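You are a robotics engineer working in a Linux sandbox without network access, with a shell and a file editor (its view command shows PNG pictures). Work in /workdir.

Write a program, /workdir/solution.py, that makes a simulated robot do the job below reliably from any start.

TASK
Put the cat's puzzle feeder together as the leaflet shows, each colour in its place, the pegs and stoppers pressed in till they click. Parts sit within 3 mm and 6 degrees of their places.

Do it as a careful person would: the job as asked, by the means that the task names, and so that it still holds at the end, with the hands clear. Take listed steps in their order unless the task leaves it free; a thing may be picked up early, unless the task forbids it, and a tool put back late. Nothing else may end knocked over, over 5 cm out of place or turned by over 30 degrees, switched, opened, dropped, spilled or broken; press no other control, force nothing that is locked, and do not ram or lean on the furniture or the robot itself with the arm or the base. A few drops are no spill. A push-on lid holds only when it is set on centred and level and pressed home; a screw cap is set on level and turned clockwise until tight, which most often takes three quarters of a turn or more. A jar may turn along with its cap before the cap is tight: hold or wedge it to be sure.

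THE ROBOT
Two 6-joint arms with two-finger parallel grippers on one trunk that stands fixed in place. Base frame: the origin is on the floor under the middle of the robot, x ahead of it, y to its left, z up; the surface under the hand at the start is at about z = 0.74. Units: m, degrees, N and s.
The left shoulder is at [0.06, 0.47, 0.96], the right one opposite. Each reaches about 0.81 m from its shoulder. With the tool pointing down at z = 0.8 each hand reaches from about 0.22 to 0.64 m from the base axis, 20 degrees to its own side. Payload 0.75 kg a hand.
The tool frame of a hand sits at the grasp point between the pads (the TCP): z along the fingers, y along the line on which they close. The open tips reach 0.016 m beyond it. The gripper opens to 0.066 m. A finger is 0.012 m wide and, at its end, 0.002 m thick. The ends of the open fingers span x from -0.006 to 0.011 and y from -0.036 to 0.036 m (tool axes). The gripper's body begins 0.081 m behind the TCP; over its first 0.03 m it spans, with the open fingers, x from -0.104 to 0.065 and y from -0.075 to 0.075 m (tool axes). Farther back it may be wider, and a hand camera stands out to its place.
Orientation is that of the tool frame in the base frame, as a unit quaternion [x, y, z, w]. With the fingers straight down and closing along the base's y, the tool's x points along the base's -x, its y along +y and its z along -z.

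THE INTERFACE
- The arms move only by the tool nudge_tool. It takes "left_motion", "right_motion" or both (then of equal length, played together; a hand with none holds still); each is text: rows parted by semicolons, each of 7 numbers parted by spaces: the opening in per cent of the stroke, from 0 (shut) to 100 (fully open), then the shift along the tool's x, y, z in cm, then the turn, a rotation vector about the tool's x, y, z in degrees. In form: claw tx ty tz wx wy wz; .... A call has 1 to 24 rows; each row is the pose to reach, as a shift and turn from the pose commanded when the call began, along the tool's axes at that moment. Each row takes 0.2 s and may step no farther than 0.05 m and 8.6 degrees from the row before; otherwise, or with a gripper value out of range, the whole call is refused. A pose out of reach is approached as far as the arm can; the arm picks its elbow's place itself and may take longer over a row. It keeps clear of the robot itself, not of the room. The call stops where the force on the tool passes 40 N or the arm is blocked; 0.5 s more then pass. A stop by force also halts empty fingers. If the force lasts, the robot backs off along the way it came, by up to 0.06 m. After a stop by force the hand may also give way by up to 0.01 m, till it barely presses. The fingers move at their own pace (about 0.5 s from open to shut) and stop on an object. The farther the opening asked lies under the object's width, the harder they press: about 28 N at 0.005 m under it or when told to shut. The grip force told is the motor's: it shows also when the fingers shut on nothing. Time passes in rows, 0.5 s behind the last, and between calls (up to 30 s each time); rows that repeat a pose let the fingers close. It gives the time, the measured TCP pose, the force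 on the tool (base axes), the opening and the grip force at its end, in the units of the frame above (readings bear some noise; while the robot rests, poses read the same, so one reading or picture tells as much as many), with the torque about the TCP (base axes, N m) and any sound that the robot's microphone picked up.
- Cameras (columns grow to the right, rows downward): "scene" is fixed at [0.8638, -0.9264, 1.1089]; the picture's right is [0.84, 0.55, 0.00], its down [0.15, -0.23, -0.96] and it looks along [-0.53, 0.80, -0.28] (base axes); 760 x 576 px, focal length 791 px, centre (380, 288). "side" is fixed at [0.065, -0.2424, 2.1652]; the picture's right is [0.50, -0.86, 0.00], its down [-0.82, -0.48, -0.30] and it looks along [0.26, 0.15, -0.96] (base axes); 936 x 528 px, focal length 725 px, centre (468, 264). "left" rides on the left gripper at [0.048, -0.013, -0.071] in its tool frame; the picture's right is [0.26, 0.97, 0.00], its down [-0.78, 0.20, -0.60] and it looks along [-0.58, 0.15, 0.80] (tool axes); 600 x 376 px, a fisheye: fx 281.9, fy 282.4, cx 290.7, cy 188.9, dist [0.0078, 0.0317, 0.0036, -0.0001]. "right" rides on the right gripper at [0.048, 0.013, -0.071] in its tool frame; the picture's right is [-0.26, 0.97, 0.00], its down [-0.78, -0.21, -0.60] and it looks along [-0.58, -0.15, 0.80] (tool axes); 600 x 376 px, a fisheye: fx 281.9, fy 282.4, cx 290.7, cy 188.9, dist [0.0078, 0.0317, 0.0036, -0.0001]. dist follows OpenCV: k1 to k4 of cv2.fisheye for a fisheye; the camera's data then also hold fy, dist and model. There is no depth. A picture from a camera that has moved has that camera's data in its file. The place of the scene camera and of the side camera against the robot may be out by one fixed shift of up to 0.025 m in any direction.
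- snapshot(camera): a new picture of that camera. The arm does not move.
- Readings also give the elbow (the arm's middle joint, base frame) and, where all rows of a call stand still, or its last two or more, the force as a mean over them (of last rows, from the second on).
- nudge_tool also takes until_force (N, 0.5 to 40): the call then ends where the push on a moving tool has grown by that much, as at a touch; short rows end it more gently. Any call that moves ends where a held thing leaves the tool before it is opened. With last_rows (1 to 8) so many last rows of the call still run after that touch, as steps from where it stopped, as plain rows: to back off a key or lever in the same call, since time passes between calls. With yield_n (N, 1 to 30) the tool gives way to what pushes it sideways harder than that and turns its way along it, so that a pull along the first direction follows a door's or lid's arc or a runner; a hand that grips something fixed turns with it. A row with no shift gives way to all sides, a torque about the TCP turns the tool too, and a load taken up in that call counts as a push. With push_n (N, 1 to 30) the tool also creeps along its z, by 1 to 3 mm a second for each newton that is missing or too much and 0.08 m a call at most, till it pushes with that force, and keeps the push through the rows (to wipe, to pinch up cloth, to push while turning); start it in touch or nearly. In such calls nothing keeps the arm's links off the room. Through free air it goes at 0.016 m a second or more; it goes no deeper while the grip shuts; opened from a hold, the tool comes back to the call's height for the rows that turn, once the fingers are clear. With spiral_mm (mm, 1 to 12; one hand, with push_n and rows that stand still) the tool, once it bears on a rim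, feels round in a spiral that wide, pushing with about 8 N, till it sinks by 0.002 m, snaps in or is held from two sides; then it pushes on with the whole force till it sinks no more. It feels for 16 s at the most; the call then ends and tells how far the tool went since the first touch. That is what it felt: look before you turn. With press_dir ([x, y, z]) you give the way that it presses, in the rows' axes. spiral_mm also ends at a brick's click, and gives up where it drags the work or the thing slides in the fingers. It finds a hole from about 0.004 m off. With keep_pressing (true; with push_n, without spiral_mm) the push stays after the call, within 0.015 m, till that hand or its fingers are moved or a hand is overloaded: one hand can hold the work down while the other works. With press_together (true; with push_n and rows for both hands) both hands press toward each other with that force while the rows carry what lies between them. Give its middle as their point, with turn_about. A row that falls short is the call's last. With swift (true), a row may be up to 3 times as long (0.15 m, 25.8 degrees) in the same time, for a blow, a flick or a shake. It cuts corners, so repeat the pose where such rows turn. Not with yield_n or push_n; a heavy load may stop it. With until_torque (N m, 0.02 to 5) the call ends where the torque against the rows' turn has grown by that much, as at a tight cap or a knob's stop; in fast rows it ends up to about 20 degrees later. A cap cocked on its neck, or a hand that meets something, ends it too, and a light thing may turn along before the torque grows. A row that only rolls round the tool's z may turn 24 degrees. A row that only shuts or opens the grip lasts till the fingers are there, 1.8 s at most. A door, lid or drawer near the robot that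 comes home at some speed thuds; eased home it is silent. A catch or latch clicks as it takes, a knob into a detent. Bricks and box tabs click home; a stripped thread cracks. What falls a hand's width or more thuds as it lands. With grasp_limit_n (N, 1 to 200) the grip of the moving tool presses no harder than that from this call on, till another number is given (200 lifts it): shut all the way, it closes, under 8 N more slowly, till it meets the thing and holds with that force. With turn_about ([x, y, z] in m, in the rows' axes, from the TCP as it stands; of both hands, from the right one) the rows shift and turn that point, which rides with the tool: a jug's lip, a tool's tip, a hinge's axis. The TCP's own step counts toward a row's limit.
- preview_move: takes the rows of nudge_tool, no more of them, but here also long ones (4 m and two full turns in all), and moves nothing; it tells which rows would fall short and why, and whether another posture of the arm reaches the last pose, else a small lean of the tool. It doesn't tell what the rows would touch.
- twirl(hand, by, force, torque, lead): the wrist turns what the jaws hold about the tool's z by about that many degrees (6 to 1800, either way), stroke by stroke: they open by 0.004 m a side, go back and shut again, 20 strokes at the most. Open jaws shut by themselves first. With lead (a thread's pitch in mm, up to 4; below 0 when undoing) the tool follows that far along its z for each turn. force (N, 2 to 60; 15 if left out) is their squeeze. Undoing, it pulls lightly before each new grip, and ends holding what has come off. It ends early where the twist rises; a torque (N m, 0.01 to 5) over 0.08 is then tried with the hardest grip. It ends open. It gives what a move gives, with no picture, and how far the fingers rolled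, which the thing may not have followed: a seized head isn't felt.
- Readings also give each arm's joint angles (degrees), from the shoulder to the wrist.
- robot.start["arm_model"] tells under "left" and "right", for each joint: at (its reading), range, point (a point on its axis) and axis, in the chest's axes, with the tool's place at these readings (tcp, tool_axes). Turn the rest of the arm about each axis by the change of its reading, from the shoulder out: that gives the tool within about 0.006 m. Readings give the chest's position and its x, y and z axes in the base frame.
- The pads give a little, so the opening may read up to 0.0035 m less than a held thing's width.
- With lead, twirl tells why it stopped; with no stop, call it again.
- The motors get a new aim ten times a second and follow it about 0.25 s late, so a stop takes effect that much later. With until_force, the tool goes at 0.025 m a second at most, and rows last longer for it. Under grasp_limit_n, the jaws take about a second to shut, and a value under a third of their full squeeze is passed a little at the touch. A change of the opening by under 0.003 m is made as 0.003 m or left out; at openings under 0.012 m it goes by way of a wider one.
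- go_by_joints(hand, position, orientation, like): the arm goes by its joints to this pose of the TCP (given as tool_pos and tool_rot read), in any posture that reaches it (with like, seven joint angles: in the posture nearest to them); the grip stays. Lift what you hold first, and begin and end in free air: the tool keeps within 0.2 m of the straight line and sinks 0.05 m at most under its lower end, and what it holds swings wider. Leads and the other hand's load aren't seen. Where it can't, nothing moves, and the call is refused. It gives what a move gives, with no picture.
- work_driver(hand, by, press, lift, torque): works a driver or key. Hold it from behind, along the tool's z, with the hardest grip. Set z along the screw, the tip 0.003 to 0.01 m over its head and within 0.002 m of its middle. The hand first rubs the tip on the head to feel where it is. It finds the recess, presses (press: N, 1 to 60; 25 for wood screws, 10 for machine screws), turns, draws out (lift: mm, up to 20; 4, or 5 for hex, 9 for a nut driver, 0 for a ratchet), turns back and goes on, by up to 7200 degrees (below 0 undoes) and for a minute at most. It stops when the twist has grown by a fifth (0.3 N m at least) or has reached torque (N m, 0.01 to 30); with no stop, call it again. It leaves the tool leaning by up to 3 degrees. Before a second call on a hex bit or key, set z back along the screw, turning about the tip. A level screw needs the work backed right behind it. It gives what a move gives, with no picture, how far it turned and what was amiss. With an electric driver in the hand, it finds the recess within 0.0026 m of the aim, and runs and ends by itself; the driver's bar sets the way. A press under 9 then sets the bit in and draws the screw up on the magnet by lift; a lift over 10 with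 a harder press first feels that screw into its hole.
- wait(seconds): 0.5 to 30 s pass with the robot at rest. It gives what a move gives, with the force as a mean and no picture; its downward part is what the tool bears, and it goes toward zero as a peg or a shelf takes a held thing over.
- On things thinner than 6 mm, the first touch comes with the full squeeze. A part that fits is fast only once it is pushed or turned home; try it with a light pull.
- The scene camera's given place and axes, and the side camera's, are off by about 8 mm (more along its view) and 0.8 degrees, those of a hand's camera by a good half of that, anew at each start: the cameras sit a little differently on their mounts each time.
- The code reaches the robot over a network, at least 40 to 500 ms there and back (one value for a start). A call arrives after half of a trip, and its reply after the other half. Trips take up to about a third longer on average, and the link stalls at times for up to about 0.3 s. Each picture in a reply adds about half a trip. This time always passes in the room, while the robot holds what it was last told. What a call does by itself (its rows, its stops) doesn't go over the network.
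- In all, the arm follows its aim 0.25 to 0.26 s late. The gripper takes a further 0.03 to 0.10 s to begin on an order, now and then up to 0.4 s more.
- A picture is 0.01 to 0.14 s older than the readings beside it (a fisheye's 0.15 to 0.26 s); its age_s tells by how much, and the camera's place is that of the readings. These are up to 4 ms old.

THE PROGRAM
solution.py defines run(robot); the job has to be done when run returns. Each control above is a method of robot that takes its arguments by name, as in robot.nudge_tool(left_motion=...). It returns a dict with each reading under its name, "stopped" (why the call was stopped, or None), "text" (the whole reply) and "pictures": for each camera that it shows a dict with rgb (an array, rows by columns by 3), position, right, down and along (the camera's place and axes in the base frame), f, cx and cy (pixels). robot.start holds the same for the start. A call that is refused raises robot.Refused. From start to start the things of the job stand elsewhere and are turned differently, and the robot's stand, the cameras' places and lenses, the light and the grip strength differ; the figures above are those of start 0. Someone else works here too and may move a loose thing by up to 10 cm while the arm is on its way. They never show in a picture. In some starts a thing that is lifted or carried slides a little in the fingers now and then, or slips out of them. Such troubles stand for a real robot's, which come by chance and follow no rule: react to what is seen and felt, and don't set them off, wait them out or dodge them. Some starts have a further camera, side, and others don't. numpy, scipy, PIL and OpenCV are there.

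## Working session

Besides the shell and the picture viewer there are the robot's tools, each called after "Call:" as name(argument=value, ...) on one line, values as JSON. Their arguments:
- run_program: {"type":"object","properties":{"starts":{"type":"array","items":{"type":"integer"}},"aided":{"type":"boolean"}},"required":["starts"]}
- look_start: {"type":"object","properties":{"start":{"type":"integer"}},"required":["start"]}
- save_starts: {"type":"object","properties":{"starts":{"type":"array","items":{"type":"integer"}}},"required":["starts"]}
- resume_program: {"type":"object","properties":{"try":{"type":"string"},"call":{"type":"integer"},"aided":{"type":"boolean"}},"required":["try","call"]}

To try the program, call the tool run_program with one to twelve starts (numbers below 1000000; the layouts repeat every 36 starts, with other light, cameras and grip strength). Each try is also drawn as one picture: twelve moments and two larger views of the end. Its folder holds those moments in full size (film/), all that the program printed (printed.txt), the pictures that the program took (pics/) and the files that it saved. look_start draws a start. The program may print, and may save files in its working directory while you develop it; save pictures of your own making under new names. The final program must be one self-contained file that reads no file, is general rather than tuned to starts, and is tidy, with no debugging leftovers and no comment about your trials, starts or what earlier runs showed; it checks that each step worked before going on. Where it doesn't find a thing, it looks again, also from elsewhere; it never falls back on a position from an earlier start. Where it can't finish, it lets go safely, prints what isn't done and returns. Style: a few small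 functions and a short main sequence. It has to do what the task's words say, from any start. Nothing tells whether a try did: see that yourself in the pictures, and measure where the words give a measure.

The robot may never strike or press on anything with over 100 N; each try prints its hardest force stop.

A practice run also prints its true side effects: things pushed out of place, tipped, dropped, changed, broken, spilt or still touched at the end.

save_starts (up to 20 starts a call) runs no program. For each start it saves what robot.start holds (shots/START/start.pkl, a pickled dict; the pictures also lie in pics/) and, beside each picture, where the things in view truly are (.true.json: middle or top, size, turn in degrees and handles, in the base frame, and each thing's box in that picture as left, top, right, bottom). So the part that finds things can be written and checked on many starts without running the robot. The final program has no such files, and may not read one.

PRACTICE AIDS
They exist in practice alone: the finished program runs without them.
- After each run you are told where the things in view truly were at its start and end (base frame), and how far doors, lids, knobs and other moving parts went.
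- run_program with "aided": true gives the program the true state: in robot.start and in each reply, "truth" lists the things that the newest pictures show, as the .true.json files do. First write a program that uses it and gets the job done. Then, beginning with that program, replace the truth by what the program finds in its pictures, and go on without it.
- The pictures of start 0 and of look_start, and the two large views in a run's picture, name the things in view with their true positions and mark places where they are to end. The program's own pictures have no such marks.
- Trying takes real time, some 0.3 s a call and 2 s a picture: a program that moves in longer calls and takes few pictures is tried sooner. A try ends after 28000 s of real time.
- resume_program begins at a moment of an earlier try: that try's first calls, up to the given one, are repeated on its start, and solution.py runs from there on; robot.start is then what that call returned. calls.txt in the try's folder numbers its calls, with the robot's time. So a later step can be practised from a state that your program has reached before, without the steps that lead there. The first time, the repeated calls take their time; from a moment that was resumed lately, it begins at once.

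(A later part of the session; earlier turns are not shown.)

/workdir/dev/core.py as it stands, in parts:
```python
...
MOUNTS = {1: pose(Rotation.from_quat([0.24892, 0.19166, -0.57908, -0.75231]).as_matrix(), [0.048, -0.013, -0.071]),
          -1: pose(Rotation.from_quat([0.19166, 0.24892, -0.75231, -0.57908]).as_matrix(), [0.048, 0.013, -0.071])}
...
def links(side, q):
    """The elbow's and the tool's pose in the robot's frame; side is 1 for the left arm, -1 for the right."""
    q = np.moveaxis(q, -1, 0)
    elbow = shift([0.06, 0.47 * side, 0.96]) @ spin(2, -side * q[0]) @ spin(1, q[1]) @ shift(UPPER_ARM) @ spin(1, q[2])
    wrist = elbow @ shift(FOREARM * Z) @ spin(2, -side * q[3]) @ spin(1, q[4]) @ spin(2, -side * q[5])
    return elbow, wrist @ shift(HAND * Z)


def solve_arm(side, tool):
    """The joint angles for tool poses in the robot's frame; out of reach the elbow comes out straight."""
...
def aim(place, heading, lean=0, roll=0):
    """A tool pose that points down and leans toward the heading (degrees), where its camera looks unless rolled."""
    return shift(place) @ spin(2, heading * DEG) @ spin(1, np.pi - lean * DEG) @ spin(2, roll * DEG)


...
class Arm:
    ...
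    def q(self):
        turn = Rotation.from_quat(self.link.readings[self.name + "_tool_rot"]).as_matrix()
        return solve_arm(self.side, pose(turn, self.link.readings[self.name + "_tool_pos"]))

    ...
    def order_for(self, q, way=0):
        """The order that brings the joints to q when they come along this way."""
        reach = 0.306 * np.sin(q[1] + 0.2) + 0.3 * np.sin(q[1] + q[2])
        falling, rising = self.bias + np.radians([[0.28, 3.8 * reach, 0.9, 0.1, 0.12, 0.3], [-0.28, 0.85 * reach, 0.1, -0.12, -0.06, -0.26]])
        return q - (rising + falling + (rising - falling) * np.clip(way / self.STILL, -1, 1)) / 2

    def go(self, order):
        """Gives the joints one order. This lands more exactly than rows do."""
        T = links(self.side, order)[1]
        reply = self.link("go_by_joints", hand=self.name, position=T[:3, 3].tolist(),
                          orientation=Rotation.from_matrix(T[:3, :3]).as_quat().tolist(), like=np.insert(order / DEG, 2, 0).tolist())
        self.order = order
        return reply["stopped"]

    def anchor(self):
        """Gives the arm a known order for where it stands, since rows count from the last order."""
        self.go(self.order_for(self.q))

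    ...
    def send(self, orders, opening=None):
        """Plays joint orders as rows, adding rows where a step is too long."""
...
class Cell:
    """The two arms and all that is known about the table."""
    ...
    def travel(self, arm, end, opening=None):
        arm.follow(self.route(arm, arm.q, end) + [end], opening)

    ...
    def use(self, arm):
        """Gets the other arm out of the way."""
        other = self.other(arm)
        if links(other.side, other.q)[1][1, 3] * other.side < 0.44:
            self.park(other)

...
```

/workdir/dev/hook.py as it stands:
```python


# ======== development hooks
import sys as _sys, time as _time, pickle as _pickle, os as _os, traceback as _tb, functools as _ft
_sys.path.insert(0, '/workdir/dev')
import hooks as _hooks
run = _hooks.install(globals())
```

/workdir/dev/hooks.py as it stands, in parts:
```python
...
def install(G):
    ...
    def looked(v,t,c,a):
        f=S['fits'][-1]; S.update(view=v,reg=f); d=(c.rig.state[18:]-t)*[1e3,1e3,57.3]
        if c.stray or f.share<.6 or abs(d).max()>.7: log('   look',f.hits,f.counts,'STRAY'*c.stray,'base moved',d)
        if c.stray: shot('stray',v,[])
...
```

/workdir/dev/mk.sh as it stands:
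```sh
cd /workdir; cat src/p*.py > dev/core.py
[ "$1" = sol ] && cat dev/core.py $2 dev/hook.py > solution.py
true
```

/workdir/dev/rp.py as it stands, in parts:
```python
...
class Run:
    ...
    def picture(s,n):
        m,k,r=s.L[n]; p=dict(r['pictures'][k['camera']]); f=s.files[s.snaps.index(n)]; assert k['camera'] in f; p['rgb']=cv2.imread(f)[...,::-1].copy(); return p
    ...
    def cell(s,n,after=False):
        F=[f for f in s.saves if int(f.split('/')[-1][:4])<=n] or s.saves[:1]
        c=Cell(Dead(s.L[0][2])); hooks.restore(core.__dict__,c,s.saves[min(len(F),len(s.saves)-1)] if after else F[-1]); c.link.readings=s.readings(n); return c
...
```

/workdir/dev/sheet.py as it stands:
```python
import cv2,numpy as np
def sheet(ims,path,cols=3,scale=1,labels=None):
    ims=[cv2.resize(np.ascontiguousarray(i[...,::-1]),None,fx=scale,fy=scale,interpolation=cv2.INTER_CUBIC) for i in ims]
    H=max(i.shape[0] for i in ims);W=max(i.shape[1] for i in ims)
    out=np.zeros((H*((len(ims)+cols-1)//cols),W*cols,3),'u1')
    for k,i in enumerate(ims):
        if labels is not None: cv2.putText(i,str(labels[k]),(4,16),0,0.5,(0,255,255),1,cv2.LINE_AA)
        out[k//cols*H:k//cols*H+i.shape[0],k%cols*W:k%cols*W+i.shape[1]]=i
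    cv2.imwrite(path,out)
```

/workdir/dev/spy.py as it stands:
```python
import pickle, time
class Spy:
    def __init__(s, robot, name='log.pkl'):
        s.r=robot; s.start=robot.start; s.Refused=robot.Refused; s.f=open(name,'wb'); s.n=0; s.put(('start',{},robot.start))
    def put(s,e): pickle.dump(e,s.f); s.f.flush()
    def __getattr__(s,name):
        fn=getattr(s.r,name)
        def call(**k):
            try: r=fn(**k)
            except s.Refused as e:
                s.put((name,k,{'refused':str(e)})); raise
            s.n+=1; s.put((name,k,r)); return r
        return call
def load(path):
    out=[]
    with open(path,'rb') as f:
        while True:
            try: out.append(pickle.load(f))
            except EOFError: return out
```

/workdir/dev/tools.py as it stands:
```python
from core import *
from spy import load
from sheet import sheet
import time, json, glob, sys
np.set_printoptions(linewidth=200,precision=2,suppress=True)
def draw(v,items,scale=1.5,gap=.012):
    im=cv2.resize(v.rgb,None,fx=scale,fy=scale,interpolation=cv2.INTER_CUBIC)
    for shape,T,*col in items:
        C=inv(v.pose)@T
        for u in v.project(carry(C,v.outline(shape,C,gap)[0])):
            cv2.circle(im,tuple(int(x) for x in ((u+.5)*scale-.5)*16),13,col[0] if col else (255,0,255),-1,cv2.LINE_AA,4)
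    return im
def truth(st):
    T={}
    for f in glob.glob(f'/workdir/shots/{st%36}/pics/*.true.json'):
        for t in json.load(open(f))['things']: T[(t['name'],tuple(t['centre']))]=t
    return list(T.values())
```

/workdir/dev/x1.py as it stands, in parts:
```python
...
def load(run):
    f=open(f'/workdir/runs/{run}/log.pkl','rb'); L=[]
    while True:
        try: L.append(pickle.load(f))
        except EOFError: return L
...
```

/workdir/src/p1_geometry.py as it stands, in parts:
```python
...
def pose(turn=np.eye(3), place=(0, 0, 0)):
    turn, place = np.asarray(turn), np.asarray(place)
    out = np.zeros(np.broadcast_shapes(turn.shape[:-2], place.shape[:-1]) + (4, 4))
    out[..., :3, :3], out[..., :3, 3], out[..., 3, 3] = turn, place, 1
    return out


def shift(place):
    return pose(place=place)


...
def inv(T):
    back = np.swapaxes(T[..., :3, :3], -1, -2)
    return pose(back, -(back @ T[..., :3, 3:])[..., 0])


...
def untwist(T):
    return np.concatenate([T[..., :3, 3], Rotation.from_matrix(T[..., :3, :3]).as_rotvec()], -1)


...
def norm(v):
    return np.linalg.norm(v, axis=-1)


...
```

```bash
cd /workdir/dev; cat > z6.py <<'E'
from tools import *
for d in sorted(glob.glob('/workdir/runs/014*')):
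    L=load(d+'/log.pkl'); out={'go_by_joints':[],'nudge_tool':[]}; snaps=[]; t=0
    for n in range(2,len(L)-2):
        (m,k,r),(m2,k2,r2)=L[n],L[n+1]
        if m2=='snapshot' and m in out and 'time_s' in L[n-1][2]:
            h=k2['camera']; p=r2['pictures'][h]; cam=links(1 if h=='left' else -1,np.zeros(6))[1]
            T=pose(Rotation.from_quat(r[h+'_tool_rot']).as_matrix(),r[h+'_tool_pos'])@MOUNTS[1 if h=='left' else -1]
            if (k.get('hand')==h or h+'_motion' in k): out[m].append((r['time_s']-L[n-1][2]['time_s'],p.get('time_s',0)-r['time_s'],p['age_s'],1e3*norm(T[:3,3]-p['position'])))
    print(d[-3:],*[(m[:2],np.percentile(np.array(o),[10,50,90],axis=0).T.round(2).tolist()[::1]) for m,o in out.items() if o])
print(r2.keys(),p.keys())
E
python z6.py; sed -n 448,456p ../runs/014_start188/calls.txt | cut -c1-90
```

```text
180 ('go', [[0.8, 0.9, 0.9], [-999.39, -606.45, -312.94], [0.19, 0.23, 0.25], [0.76, 1.12, 1.49]]) ('nu', [[1.6, 1.6, 4.0], [-1030.94, -565.0, -119.12], [0.19, 0.22, 0.24], [0.68, 1.06, 1.37]])
181 ('nu', [[2.4, 3.2, 3.4], [-1343.84, -609.3, -91.26], [0.21, 0.24, 0.26], [0.69, 1.0, 1.3]])
183 ('go', [[1.0, 1.1, 1.1], [-797.94, -596.6, -191.88], [0.23, 0.24, 0.25], [1.0, 1.5, 1.98]]) ('nu', [[1.8, 3.5, 4.2], [-1854.28, -770.4, -190.3], [0.19, 0.23, 0.25], [1.22, 1.47, 1.76]])
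185 ('go', [[0.8, 0.9, 0.9], [-568.88, -287.4, -178.04], [0.18, 0.19, 0.21], [1.21, 1.33, 1.66]]) ('nu', [[1.6, 1.7, 3.68], [-1109.02, -753.1, -232.88], [0.18, 0.19, 0.21], [1.02, 1.32, 1.61]])
188 ('go', [[0.8, 0.9, 0.9], [-1178.5, -629.9, -270.0], [0.19, 0.2, 0.22], [0.9, 1.22, 1.67]]) ('nu', [[1.6, 1.9, 4.35], [-1149.65, -630.05, -130.25], [0.19, 0.21, 0.23], [0.74, 1.02, 1.36]])
196 ('go', [[0.8, 0.8, 0.9], [-1564.52, -1152.5, -415.0], [0.17, 0.21, 0.23], [1.64, 2.04, 2.62]]) ('nu', [[1.5, 2.25, 4.05], [-1524.85, -831.4, -237.05], [0.18, 0.22, 0.24], [1.39, 1.79, 2.77]])
204 ('go', [[0.8, 0.8, 0.88], [-163.18, -118.3, -116.22], [0.21, 0.21, 0.22], [1.39, 1.46, 2.0]]) ('nu', [[1.5, 3.1, 3.73], [-473.42, -193.8, -61.7], [0.19, 0.21, 0.23], [1.21, 1.57, 1.78]])
208 ('go', [[1.14, 1.2, 1.26], [-560.2, -312.0, -253.94], [0.17, 0.18, 0.19], [0.86, 0.93, 1.2]]) ('nu', [[1.9, 2.0, 4.14], [-608.04, -374.6, -106.84], [0.17, 0.18, 0.19], [0.86, 1.29, 1.53]])
dict_keys(['stopped', 'text', 'time_s', 'left_tool_pos', 'left_tool_rot', 'left_contact_force', 'left_wrist_torque', 'left_grip_width', 'left_grasp_force', 'left_joint angles', 'left_elbow', 'right_tool_pos', 'right_tool_rot', 'right_contact_force', 'right_wrist_torque', 'right_grip_width', 'right_grasp_force', 'right_joint angles', 'right_elbow', "right joints allow a turn about the tool's z of", 'chest position', 'chest axes', 'pictures']) dict_keys(['position', 'right', 'down', 'along', 'f', 'cx', 'cy', 'fy', 'dist', 'model', 'age_s'])
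448 614.0 s go_by_joints
449 614.1 s snapshot
450 615.1 s go_by_joints
451 616.0 s go_by_joints
452 616.8 s go_by_joints
453 616.9 s snapshot
454 617.9 s go_by_joints
455 618.8 s go_by_joints
456 619.7 s go_by_joints
```

```bash
cd /workdir/dev; cat > z7.py <<'E'
from tools import *
for d in sorted(glob.glob('/workdir/runs/014*')):
    L=load(d+'/log.pkl'); out={}
    for n in range(2,len(L)-2):
        (m,k,r),(m2,k2,r2)=L[n],L[n+1]
        if m2=='snapshot' and m!='snapshot':
            h=k2['camera']; p=r2['pictures'][h]; side=1 if h=='left' else -1
            if (k.get('hand')==h or h+'_motion' in k):
                T=pose(Rotation.from_quat(r[h+'_tool_rot']).as_matrix(),r[h+'_tool_pos']); C=pose(Rotation.from_matrix(np.c_[p['right'],p['down'],p['along']]).as_matrix(),p['position'])
                out.setdefault((h[0],m[:2]),[]).append(untwist(inv(T)@C@inv(MOUNTS[side]))*np.repeat([1e3,57.3],3))
    for k,o in sorted(out.items()): print(d[-3:],k,len(o),np.mean(o,0),np.std(o,0))
print(p['position'],p['right'],r[h+'_tool_pos'],r[h+'_tool_rot'])
E
python z7.py
```

```text
180 ('l', 'go') 18 [ 0.04  0.79  0.37 -0.01 -0.01  0.03] [0.86 0.79 0.85 0.14 0.12 0.07]
180 ('l', 'nu') 61 [-0.37  0.39  0.3   0.01 -0.04 -0.02] [0.47 0.73 0.21 0.06 0.09 0.05]
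180 ('r', 'go') 28 [-0.19  0.06  0.16  0.02 -0.01 -0.03] [0.61 0.62 0.5  0.06 0.08 0.05]
180 ('r', 'nu') 94 [-0.05  0.07 -0.17  0.02 -0.03 -0.01] [0.67 0.6  0.42 0.08 0.08 0.05]
181 ('l', 'go') 2 [-0.46 -0.6   0.71  0.16  0.12 -0.04] [0.79 0.66 1.04 0.21 0.24 0.05]
181 ('l', 'nu') 218 [-0.3   0.86  0.21  0.1  -0.1   0.  ] [0.4  0.33 0.19 0.08 0.09 0.05]
181 ('r', 'nu') 190 [ 0.37  0.23 -0.38  0.13 -0.07  0.01] [0.38 0.33 0.17 0.07 0.09 0.05]
183 ('l', 'go') 28 [-0.08  0.32 -0.12  0.01 -0.01  0.09] [0.93 1.15 0.57 0.09 0.11 0.06]
183 ('l', 'nu') 225 [ 0.25  1.05  0.24 -0.05 -0.06  0.06] [0.93 0.67 0.3  0.08 0.07 0.05]
183 ('r', 'nu') 170 [ 0.99  0.18 -0.61 -0.02 -0.09  0.06] [0.51 0.68 0.28 0.08 0.06 0.05]
185 ('l', 'go') 15 [-0.01  1.32  0.23  0.01 -0.11  0.05] [0.39 0.27 0.36 0.05 0.07 0.05]
185 ('l', 'nu') 159 [-0.57  0.6   0.24  0.03 -0.06  0.04] [0.63 0.77 0.25 0.07 0.07 0.05]
185 ('r', 'go') 3 [ 0.88  0.37 -0.27  0.05 -0.09  0.05] [0.21 0.15 0.06 0.05 0.08 0.04]
185 ('r', 'nu') 60 [-0.07  0.24 -0.23  0.04 -0.04  0.05] [0.76 0.65 0.44 0.08 0.08 0.07]
188 ('l', 'go') 13 [-0.16  0.23  0.78 -0.02 -0.01  0.05] [0.43 0.69 0.44 0.09 0.03 0.05]
188 ('l', 'nu') 89 [-0.29  0.04  0.38 -0.02 -0.    0.09] [0.5  0.66 0.27 0.06 0.05 0.05]
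188 ('r', 'go') 40 [-0.15 -0.76  0.06  0.07  0.    0.1 ] [0.84 0.61 0.49 0.1  0.08 0.06]
188 ('r', 'nu') 86 [-0.06 -0.37 -0.11  0.02 -0.01  0.11] [0.75 0.67 0.34 0.07 0.05 0.05]
196 ('l', 'go') 22 [ 1.33 -0.32  1.53 -0.   -0.03  0.02] [0.6  1.06 0.62 0.07 0.06 0.04]
196 ('l', 'nu') 93 [ 1.54 -0.7   1.55  0.   -0.02  0.01] [0.72 0.79 0.43 0.05 0.05 0.05]
196 ('r', 'go') 30 [-0.17 -1.05 -0.83  0.02 -0.02  0.02] [0.76 0.69 0.68 0.06 0.05 0.06]
196 ('r', 'nu') 175 [-0.36 -0.99 -0.62  0.01 -0.02  0.03] [0.8  0.92 0.41 0.05 0.05 0.04]
204 ('l', 'go') 7 [ 0.39 -0.13  0.82 -0.03  0.02  0.  ] [0.87 1.11 0.41 0.1  0.08 0.03]
204 ('l', 'nu') 32 [-0.18 -0.32  0.77  0.01  0.01 -0.02] [0.97 0.61 0.39 0.08 0.05 0.04]
204 ('r', 'nu') 82 [-1.11  0.26 -0.63  0.05  0.    0.01] [0.4  0.64 0.29 0.05 0.06 0.04]
208 ('l', 'go') 15 [ 0.04  0.37  0.63 -0.   -0.01  0.08] [0.38 1.07 0.39 0.12 0.07 0.08]
208 ('l', 'nu') 75 [-0.33  0.42  0.36  0.01 -0.06  0.12] [0.5  0.96 0.33 0.12 0.08 0.07]
208 ('r', 'nu') 19 [-0.    0.63 -0.39 -0.09 -0.1   0.03] [0.72 0.38 0.32 0.11 0.06 0.07]Traceback (most recent call last):
  File "/workdir/dev/z7.py", line 12, in <module>
    print(p['position'],p['right'],r[h+'_tool_pos'],r[h+'_tool_rot'])
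                                   ~^^^^^^^^^^^^^^^
KeyError: 'left_tool_pos'
```

```bash
cd /workdir/dev; cat > z7.py <<'E'
from tools import *
for d in sorted(glob.glob('/workdir/runs/014*'))[::2]:
    L=load(d+'/log.pkl'); out={}
    for n in range(2,len(L)-2):
        (m,k,r),(m2,k2,r2)=L[n],L[n+1]
        if m2=='snapshot' and m!='snapshot':
            h=k2['camera']; p=r2['pictures'][h]; side=1 if h=='left' else -1
            if (k.get('hand')==h or h+'_motion' in k):
                T=pose(Rotation.from_quat(r[h+'_tool_rot']).as_matrix(),r[h+'_tool_pos']); C=pose(Rotation.from_matrix(np.c_[p['right'],p['down'],p['along']]).as_matrix(),p['position'])@inv(MOUNTS[side])
                J=links(side,np.radians(np.delete(r[h+'_joint angles'],2)))[1]
                out.setdefault((h[0],m[:2]),[]).append(np.r_[C[:3,3]-T[:3,3],C[:3,3]-J[:3,3],T[:3,3]-J[:3,3]]*1e3)
    for k,o in sorted(out.items()):
        if len(o)>9: print(d[-3:],k,len(o),np.mean(o,0).round(1),np.std(o,0).round(2))
print(p['position'],p['right'])
E
python z7.py
```

```text
180 ('l', 'go') 18 [ 1.  -0.  -0.4  0.8  0.1 -0.2 -0.2  0.2  0.2] [0.48 0.36 1.14 0.58 0.38 1.38 0.35 0.22 0.44]
180 ('l', 'nu') 61 [ 1.   0.  -0.3  0.7  0.2 -0.1 -0.2  0.2  0.2] [0.24 0.2  0.18 0.37 0.33 0.36 0.3  0.31 0.34]
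180 ('r', 'go') 28 [ 0.5  0.7  0.2  0.3  0.5  0.5 -0.1 -0.2  0.3] [0.32 0.26 0.33 0.4  0.39 0.44 0.2  0.32 0.29]
180 ('r', 'nu') 94 [ 0.5  0.7  0.4  0.2  0.5  0.6 -0.3 -0.2  0.2] [0.24 0.24 0.18 0.34 0.37 0.33 0.28 0.3  0.33]
183 ('l', 'go') 28 [-0.3  1.4 -0.3 -0.6  1.6 -0.1 -0.3  0.2  0.3] [0.29 0.35 0.63 0.35 0.41 0.69 0.27 0.25 0.3 ]
183 ('l', 'nu') 225 [-0.3  1.5 -0.3 -0.6  1.6 -0.2 -0.3  0.1  0.1] [0.24 0.21 0.18 0.31 0.32 0.36 0.25 0.3  0.33]
183 ('r', 'nu') 170 [-1.3  0.1  0.6 -1.6 -0.1  0.8 -0.3 -0.1  0.1] [0.26 0.18 0.18 0.35 0.31 0.36 0.24 0.28 0.33]
188 ('l', 'go') 13 [ 0.8 -0.5 -0.6  0.6 -0.3 -0.2 -0.2  0.2  0.4] [0.33 0.17 0.52 0.52 0.3  0.6  0.25 0.26 0.35]
188 ('l', 'nu') 89 [ 0.8 -0.4 -0.2  0.5 -0.3 -0.  -0.3  0.2  0.2] [0.22 0.18 0.18 0.37 0.34 0.35 0.29 0.28 0.32]
188 ('r', 'go') 40 [ 1.   0.4  0.4  0.9  0.2  0.8 -0.1 -0.2  0.4] [0.4  0.37 0.48 0.51 0.45 0.57 0.3  0.26 0.38]
188 ('r', 'nu') 86 [ 0.9  0.4  0.4  0.6  0.2  0.6 -0.2 -0.1  0.2] [0.3  0.37 0.14 0.4  0.4  0.36 0.26 0.28 0.36]
204 ('l', 'nu') 32 [ 1.  -0.9 -0.4  0.7 -0.7 -0.2 -0.3  0.2  0.2] [0.31 0.28 0.19 0.33 0.34 0.33 0.25 0.22 0.33]
204 ('r', 'nu') 82 [ 1.4  0.2  0.6  1.2  0.1  0.8 -0.2 -0.1  0.3] [0.23 0.16 0.16 0.35 0.33 0.36 0.27 0.32 0.34]
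[ 0.48 -0.09  0.87] [ 0.56  0.83 -0.02]
```

```bash
cd /workdir
cat > dev/probe10.py <<'E'


def run(robot):
    import pickle, os
    st=int(os.getcwd().split('start')[-1]); cell=Cell(robot); D=[]; [a.anchor() for a in cell.arms]
    a=cell.arms[st%2]; x,y,hd,ln=((.5,-.1,50,40),(.5,.08,-40,-10),(.4,-.1,30,5),(.52,.05,-50,55))[st%4]
    cell.use(a); T0=aim((x,y,.93),hd,ln); cell.travel(a,solve_arm(a.side,shift(.02*Z)@T0))
    for rep in range(16):
        mode=('go','nudge')[rep%2]
        for h in (.02,.008,.003,-.005,-.005,-.014):
            want=solve_arm(a.side,shift(h*Z)@T0); way=want-solve_arm(a.side,shift((h+(.005 if h<.02 else -.02))*Z)@T0); o=a.order_for(want,way); Q=[]
            if mode=='go' or h==.02: a.go(o); Q.append(a.q); cell.link('wait',seconds=.5); Q.append(a.q)
            else: a.send([o,o]); Q.append(a.q)
            if rep<4: cell.link('wait',seconds=.5); Q.append(a.q)
            D.append(dict(s=a.side,mode=mode,h=h,o=o,Q=Q,want=want))
    pickle.dump(D,open('D.pkl','wb'))
E
sh dev/mk.sh sol dev/probe10.py; sed -i 's/c.rig.state\[18:\]/c.rig.state[:3]/g' dev/hooks.py; rm -f /tmp/stop
```

```text
(no output)
```

Call:
run_program(starts=[72,73,110,111])

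```text
start 72: the program ran to its end; ended at 207 s after 180 calls; force stops 0; side effects: none; picture: runs/015_start72/film.png
truly, at the start (base frame, m): puzzle feeder base middle [0.445, -0.056, 0.763], turned -89.0 degrees; wavy fence middle [0.365, -0.302, 0.771], turned -89.0 degrees; wavy fence middle [0.365, -0.348, 0.771], turned -89.0 degrees; wavy fence middle [0.366, -0.394, 0.771], turned -89.0 degrees; treat well middle [0.472, 0.359, 0.767], turned -180.0 degrees; treat well middle [0.293, 0.17, 0.767], turned -148.0 degrees; treat well middle [0.298, 0.313, 0.767], turned -101.0 degrees; knob cover middle [0.568, 0.159, 0.766], turned 62.0 degrees; knob cover middle [0.388, 0.236, 0.766], turned 161.0 degrees; knob cover middle [0.591, 0.343, 0.761], turned -99.0 degrees; forked post middle [0.464, 0.309, 0.794], turned -89.0 degrees; forked post middle [0.465, 0.249, 0.794], turned -89.0 degrees; treat drum middle [0.574, 0.247, 0.771], turned 170.0 degrees; tall peg middle [0.484, -0.464, 0.761], turned -92.0 degrees; short peg middle [0.367, -0.573, 0.749], turned 75.0 degrees; tall peg middle [0.293, -0.287, 0.761], turned 58.0 degrees
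truly, at the end (base frame, m): puzzle feeder base middle [0.445, -0.056, 0.763], turned -89.0 degrees; wavy fence middle [0.365, -0.302, 0.771], turned -89.0 degrees; wavy fence middle [0.365, -0.348, 0.771], turned -89.0 degrees; wavy fence middle [0.366, -0.394, 0.771], turned -89.0 degrees; treat well middle [0.472, 0.359, 0.767], turned -180.0 degrees; treat well middle [0.293, 0.17, 0.767], turned -148.0 degrees; treat well middle [0.298, 0.313, 0.767], turned -101.0 degrees; knob cover middle [0.568, 0.159, 0.766], turned 62.0 degrees; knob cover middle [0.388, 0.236, 0.766], turned 161.0 degrees; knob cover middle [0.591, 0.343, 0.761], turned -99.0 degrees; forked post middle [0.464, 0.309, 0.794], turned -89.0 degrees; forked post middle [0.465, 0.249, 0.794], turned -89.0 degrees; treat drum middle [0.574, 0.247, 0.771], turned 170.0 degrees; tall peg middle [0.484, -0.464, 0.761], turned -92.0 degrees; short peg middle [0.367, -0.573, 0.749], turned 75.0 degrees; tall peg middle [0.293, -0.287, 0.761], turned 58.0 degrees
 | calls 180 troubles 0 real 171 cpu 2

start 73: the program ran to its end; ended at 64 s after 58 calls; force stops 0; side effects: none; picture: runs/015_start73/film.png
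truly, at the start (base frame, m): puzzle feeder base middle [0.429, -0.02, 0.763], turned 80.0 degrees; wavy fence middle [0.364, -0.257, 0.771], turned -91.0 degrees; wavy fence middle [0.364, -0.303, 0.771], turned -91.0 degrees; wavy fence middle [0.363, -0.349, 0.771], turned -91.0 degrees; treat well middle [0.393, 0.385, 0.767], turned 74.0 degrees; treat well middle [0.315, 0.28, 0.767], turned 135.0 degrees; treat well middle [0.491, 0.242, 0.767], turned -162.0 degrees; knob cover middle [0.425, 0.315, 0.766], turned -158.0 degrees; knob cover middle [0.361, 0.209, 0.766], turned 1.0 degrees; knob cover middle [0.536, 0.358, 0.766], turned 169.0 degrees; forked post middle [0.484, 0.35, 0.794], turned -91.0 degrees; forked post middle [0.483, 0.29, 0.794], turned -91.0 degrees; treat drum middle [0.657, 0.319, 0.759], turned 86.0 degrees; tall peg middle [0.353, -0.22, 0.761], turned 99.0 degrees; short peg middle [0.43, -0.222, 0.761], turned 60.0 degrees; tall peg middle [0.6, -0.232, 0.757], turned -30.0 degrees
truly, at the end (base frame, m): puzzle feeder base middle [0.429, -0.02, 0.763], turned 80.0 degrees; wavy fence middle [0.364, -0.257, 0.771], turned -91.0 degrees; wavy fence middle [0.364, -0.303, 0.771], turned -91.0 degrees; wavy fence middle [0.363, -0.349, 0.771], turned -91.0 degrees; treat well middle [0.393, 0.385, 0.767], turned 74.0 degrees; treat well middle [0.315, 0.28, 0.767], turned 135.0 degrees; treat well middle [0.491, 0.242, 0.767], turned -162.0 degrees; knob cover middle [0.425, 0.315, 0.766], turned -158.0 degrees; knob cover middle [0.361, 0.209, 0.766], turned 1.0 degrees; knob cover middle [0.536, 0.358, 0.766], turned 169.0 degrees; forked post middle [0.484, 0.35, 0.794], turned -91.0 degrees; forked post middle [0.483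, 0.29, 0.794], turned -91.0 degrees; treat drum middle [0.657, 0.319, 0.759], turned 86.0 degrees; tall peg middle [0.353, -0.22, 0.761], turned 99.0 degrees; short peg middle [0.43, -0.222, 0.761], turned 60.0 degrees; tall peg middle [0.6, -0.232, 0.757], turned -30.0 degrees
CRASH end
    self.unless(stopped or abs(self.q - self.order).max() > 8 * DEG and "the arm fell short")
    ~~~~~~~~~~~^^^^^^^^^^^^^^^^^^^^^^^^^^^^^^^^^^^^^^^^^^^^^^^^^^^^^^^^^^^^^^^^^^^^^^^^^^^^^^
  File "solution.py", line 619, in unless
    raise Trouble(stopped)
<run_path>.Trouble: the arm fell short

 | calls 58 troubles 1 real 55 cpu 2

start 110: the program ran to its end; ended at 196 s after 180 calls; force stops 0; side effects: none; picture: runs/015_start110/film.png
truly, at the start (base frame, m): puzzle feeder base middle [0.417, -0.108, 0.763], turned -90.0 degrees; wavy fence middle [0.33, -0.351, 0.771], turned -90.0 degrees; wavy fence middle [0.33, -0.397, 0.771], turned -90.0 degrees; wavy fence middle [0.329, -0.443, 0.771], turned -90.0 degrees; treat well middle [0.275, 0.286, 0.767], turned -167.0 degrees; treat well middle [0.269, 0.11, 0.767], turned -16.0 degrees; treat well middle [0.265, -0.082, 0.767], turned 77.0 degrees; knob cover middle [0.394, 0.182, 0.766], turned 83.0 degrees; knob cover middle [0.375, 0.095, 0.766], turned 72.0 degrees; knob cover middle [0.445, 0.327, 0.76], turned 46.0 degrees; forked post middle [0.445, 0.257, 0.794], turned -90.0 degrees; forked post middle [0.445, 0.197, 0.794], turned -90.0 degrees; treat drum middle [0.52, 0.201, 0.777], turned -90.0 degrees; tall peg middle [0.5, -0.539, 0.757], turned -118.0 degrees; short peg middle [0.41, -0.436, 0.761], turned -17.0 degrees; tall peg middle [0.268, -0.453, 0.761], turned -12.0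 degrees
truly, at the end (base frame, m): puzzle feeder base middle [0.417, -0.108, 0.763], turned -90.0 degrees; wavy fence middle [0.33, -0.351, 0.771], turned -90.0 degrees; wavy fence middle [0.33, -0.397, 0.771], turned -90.0 degrees; wavy fence middle [0.329, -0.443, 0.771], turned -90.0 degrees; treat well middle [0.275, 0.286, 0.767], turned -167.0 degrees; treat well middle [0.269, 0.11, 0.767], turned -16.0 degrees; treat well middle [0.265, -0.082, 0.767], turned 77.0 degrees; knob cover middle [0.394, 0.182, 0.766], turned 83.0 degrees; knob cover middle [0.375, 0.095, 0.766], turned 72.0 degrees; knob cover middle [0.445, 0.327, 0.76], turned 46.0 degrees; forked post middle [0.445, 0.257, 0.794], turned -90.0 degrees; forked post middle [0.445, 0.197, 0.794], turned -90.0 degrees; treat drum middle [0.52, 0.201, 0.777], turned -90.0 degrees; tall peg middle [0.5, -0.539, 0.757], turned -118.0 degrees; short peg middle [0.41, -0.436, 0.761], turned -17.0 degrees; tall peg middle [0.268, -0.453, 0.761], turned -12.0 degrees
 | calls 180 troubles 0 real 163 cpu 2

start 111: the program ran to its end; ended at 194 s after 180 calls; force stops 0; side effects: none; picture: runs/015_start111/film.png
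truly, at the start (base frame, m): puzzle feeder base middle [0.456, 0.028, 0.763], turned -89.0 degrees; wavy fence middle [0.373, -0.217, 0.771], turned -89.0 degrees; wavy fence middle [0.374, -0.263, 0.771], turned -89.0 degrees; wavy fence middle [0.374, -0.309, 0.771], turned -89.0 degrees; treat well middle [0.483, 0.458, 0.764], turned 7.0 degrees; treat well middle [0.323, 0.322, 0.767], turned -89.0 degrees; treat well middle [0.323, 0.242, 0.767], turned -89.0 degrees; knob cover middle [0.404, 0.42, 0.766], turned -16.0 degrees; knob cover middle [0.385, 0.32, 0.766], turned -4.0 degrees; knob cover middle [0.31, 0.4, 0.766], turned 14.0 degrees; forked post middle [0.477, 0.394, 0.794], turned -89.0 degrees; forked post middle [0.478, 0.334, 0.794], turned -89.0 degrees; treat drum middle [0.552, 0.339, 0.777], turned -89.0 degrees; tall peg middle [0.302, -0.311, 0.761], turned 155.0 degrees; short peg middle [0.473, -0.165, 0.761], turned 128.0 degrees; tall peg middle [0.518, -0.175, 0.761], turned -85.0 degrees
truly, at the end (base frame, m): puzzle feeder base middle [0.456, 0.028, 0.763], turned -89.0 degrees; wavy fence middle [0.373, -0.217, 0.771], turned -89.0 degrees; wavy fence middle [0.374, -0.263, 0.771], turned -89.0 degrees; wavy fence middle [0.374, -0.309, 0.771], turned -89.0 degrees; treat well middle [0.483, 0.458, 0.764], turned 7.0 degrees; treat well middle [0.323, 0.322, 0.767], turned -89.0 degrees; treat well middle [0.323, 0.242, 0.767], turned -89.0 degrees; knob cover middle [0.404, 0.42, 0.766], turned -16.0 degrees; knob cover middle [0.385, 0.32, 0.766], turned -4.0 degrees; knob cover middle [0.31, 0.4, 0.766], turned 14.0 degrees; forked post middle [0.477, 0.394, 0.794], turned -89.0 degrees; forked post middle [0.478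, 0.334, 0.794], turned -89.0 degrees; treat drum middle [0.552, 0.339, 0.777], turned -89.0 degrees; tall peg middle [0.302, -0.311, 0.761], turned 155.0 degrees; short peg middle [0.473, -0.165, 0.761], turned 128.0 degrees; tall peg middle [0.518, -0.175, 0.761], turned -85.0 degrees
 | calls 180 troubles 0 real 164 cpu 2
```

```bash
cd /workdir/dev; cat > z8.py <<'E'
from tools import *
import pickle
for d in sorted(glob.glob('/workdir/runs/015*/D.pkl')):
    D=pickle.load(open(d,'rb')); s=D[0]['s']; P=lambda q:links(s,q)[1][:3,3]*1e3; print(d[14:-6])
    for mode in ('go','nudge'):
        for i in (1,2,3,4,5):
            R=[x for x in D[i::6] if x['mode']==mode]; k=1 if mode=='go' else 0
            e=np.array([P(x['Q'][k])-P(x['want']) for x in R]); st=np.array([P(x['Q'][0])-P(x['Q'][k]) for x in R]); late=np.array([P(x['Q'][k+1])-P(x['Q'][k]) for x in R if len(x['Q'])>k+1])
            print(' ',mode,R[0]['h'],'mean',e.mean(0).round(1),'std',e.std(0,ddof=1).round(2),'unsettled',st.mean(0).round(1),st.std(0).round(1),'later',abs(late).max().round(1))
E
python z8.py; tail -3 ../runs/015_start73/trace.txt | cut -c1-200; sed -n 56,58p ../runs/015_start73/calls.txt | cut -c1-200
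```

```text
015_start110
  go 0.008 mean [-0.2 -0.3 -0.8] std [0.34 0.23 0.61] unsettled [0.2 0.  1. ] [0.2 0.2 0.5] later 0.3
  go 0.003 mean [-0.2 -0.1 -1. ] std [0.37 0.35 0.42] unsettled [0.1 0.1 0.7] [0.2 0.2 0.6] later 0.3
  go -0.005 mean [-0.3 -0.2 -0.7] std [0.36 0.27 0.34] unsettled [0.1 0.1 0.5] [0.1 0.1 0.3] later 0.8
  go -0.005 mean [-0.4 -0.4 -1.3] std [0.36 0.25 0.25] unsettled [0.  0.1 0.3] [0.1 0.1 0.1] later 0.2
  go -0.014 mean [-0.4 -0.3 -0.9] std [0.22 0.35 0.36] unsettled [0.  0.1 0.6] [0.1 0.1 0.3] later 0.3
  nudge 0.008 mean [-0.2 -0.2 -0.6] std [0.58 0.57 0.82] unsettled [0. 0. 0.] [0. 0. 0.] later 0.5
  nudge 0.003 mean [-0.3 -0.2 -0.4] std [0.37 0.54 0.38] unsettled [0. 0. 0.] [0. 0. 0.] later 0.4
  nudge -0.005 mean [-0.2 -0.1 -0.5] std [0.44 0.58 0.63] unsettled [0. 0. 0.] [0. 0. 0.] later 0.7
  nudge -0.005 mean [-0.4 -0.2 -1. ] std [0.44 0.61 0.45] unsettled [0. 0. 0.] [0. 0. 0.] later 0.5
  nudge -0.014 mean [-0.5 -0.3 -1.1] std [0.39 0.43 0.35] unsettled [0. 0. 0.] [0. 0. 0.] later 0.3
015_start111
  go 0.008 mean [-0.9  0.  -2.2] std [0.29 0.51 0.49] unsettled [ 0.  -0.3  0.9] [0.3 0.3 0.5] later 0.4
  go 0.003 mean [-0.9 -0.1 -2. ] std [0.29 0.39 0.44] unsettled [ 0.1 -0.2  0.7] [0.1 0.1 0.4] later 0.3
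  go -0.005 mean [-0.9 -0.2 -1.9] std [0.35 0.32 0.17] unsettled [ 0.1 -0.1  0.6] [0.2 0.1 0.3] later 0.4
  go -0.005 mean [-1.1  0.  -2.5] std [0.37 0.3  0.21] unsettled [ 0.1 -0.1  0.3] [0.1 0.  0.1] later 0.5
  go -0.014 mean [-0.8 -0.1 -1.6] std [0.42 0.23 0.31] unsettled [ 0.2 -0.2  0.6] [0.1 0.2 0.2] later 0.9
  nudge 0.008 mean [-0.6 -0.  -1.7] std [0.81 0.55 0.81] unsettled [0. 0. 0.] [0. 0. 0.] later 1.0
  nudge 0.003 mean [-0.7 -0.2 -1.8] std [0.94 0.59 0.75] unsettled [0. 0. 0.] [0. 0. 0.] later 0.7
  nudge -0.005 mean [-0.8 -0.1 -1.7] std [0.59 0.37 0.4 ] unsettled [0. 0. 0.] [0. 0. 0.] later 0.4
  nudge -0.005 mean [-0.8 -0.  -2.2] std [0.55 0.39 0.44] unsettled [0. 0. 0.] [0. 0. 0.] later 0.4
  nudge -0.014 mean [-0.5 -0.2 -1.6] std [0.66 0.55 0.49] unsettled [0. 0. 0.] [0. 0. 0.] later 0.4
015_start72
  go 0.008 mean [-0.8  0.  -1.1] std [0.63 0.61 0.41] unsettled [0.1 0.1 0.8] [0.2 0.1 0.3] later 0.6
  go 0.003 mean [-0.8  0.  -1.3] std [0.52 0.58 0.35] unsettled [0.1 0.1 0.6] [0.1 0.3 0.3] later 0.6
  go -0.005 mean [-0.9  0.  -1.5] std [0.38 0.59 0.38] unsettled [0.1 0.  0.4] [0.1 0.1 0. ] later 0.5
  go -0.005 mean [-1.  -0.1 -2.2] std [0.44 0.51 0.24] unsettled [0.1 0.1 0.4] [0. 0. 0.] later 0.4
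  go -0.014 mean [-0.8 -0.  -0.9] std [0.51 0.44 0.35] unsettled [0.1 0.1 0.6] [0.1 0.1 0.2] later 0.4
  nudge 0.008 mean [-0.7 -0.  -1. ] std [1.47 1.2  0.66] unsettled [0. 0. 0.] [0. 0. 0.] later 0.5
  nudge 0.003 mean [-0.4  0.  -0.8] std [1.4  1.11 0.78] unsettled [0. 0. 0.] [0. 0. 0.] later 0.4
  nudge -0.005 mean [-0.5  0.1 -0.9] std [1.27 0.87 1.03] unsettled [0. 0. 0.] [0. 0. 0.] later 0.4
  nudge -0.005 mean [-0.6 -0.1 -1.4] std [1.22 0.88 0.92] unsettled [0. 0. 0.] [0. 0. 0.] later 0.4
  nudge -0.014 mean [-0.8 -0.2 -0.4] std [1.09 1.09 0.31] unsettled [0. 0. 0.] [0. 0. 0.] later 0.8
<run_path>.Trouble: the arm fell short

  58 END  | calls 58 troubles 1 real 55 cpu 2
56 61.4 s wait
57 62.7 s nudge_tool
58 63.6 s go_by_joints
```

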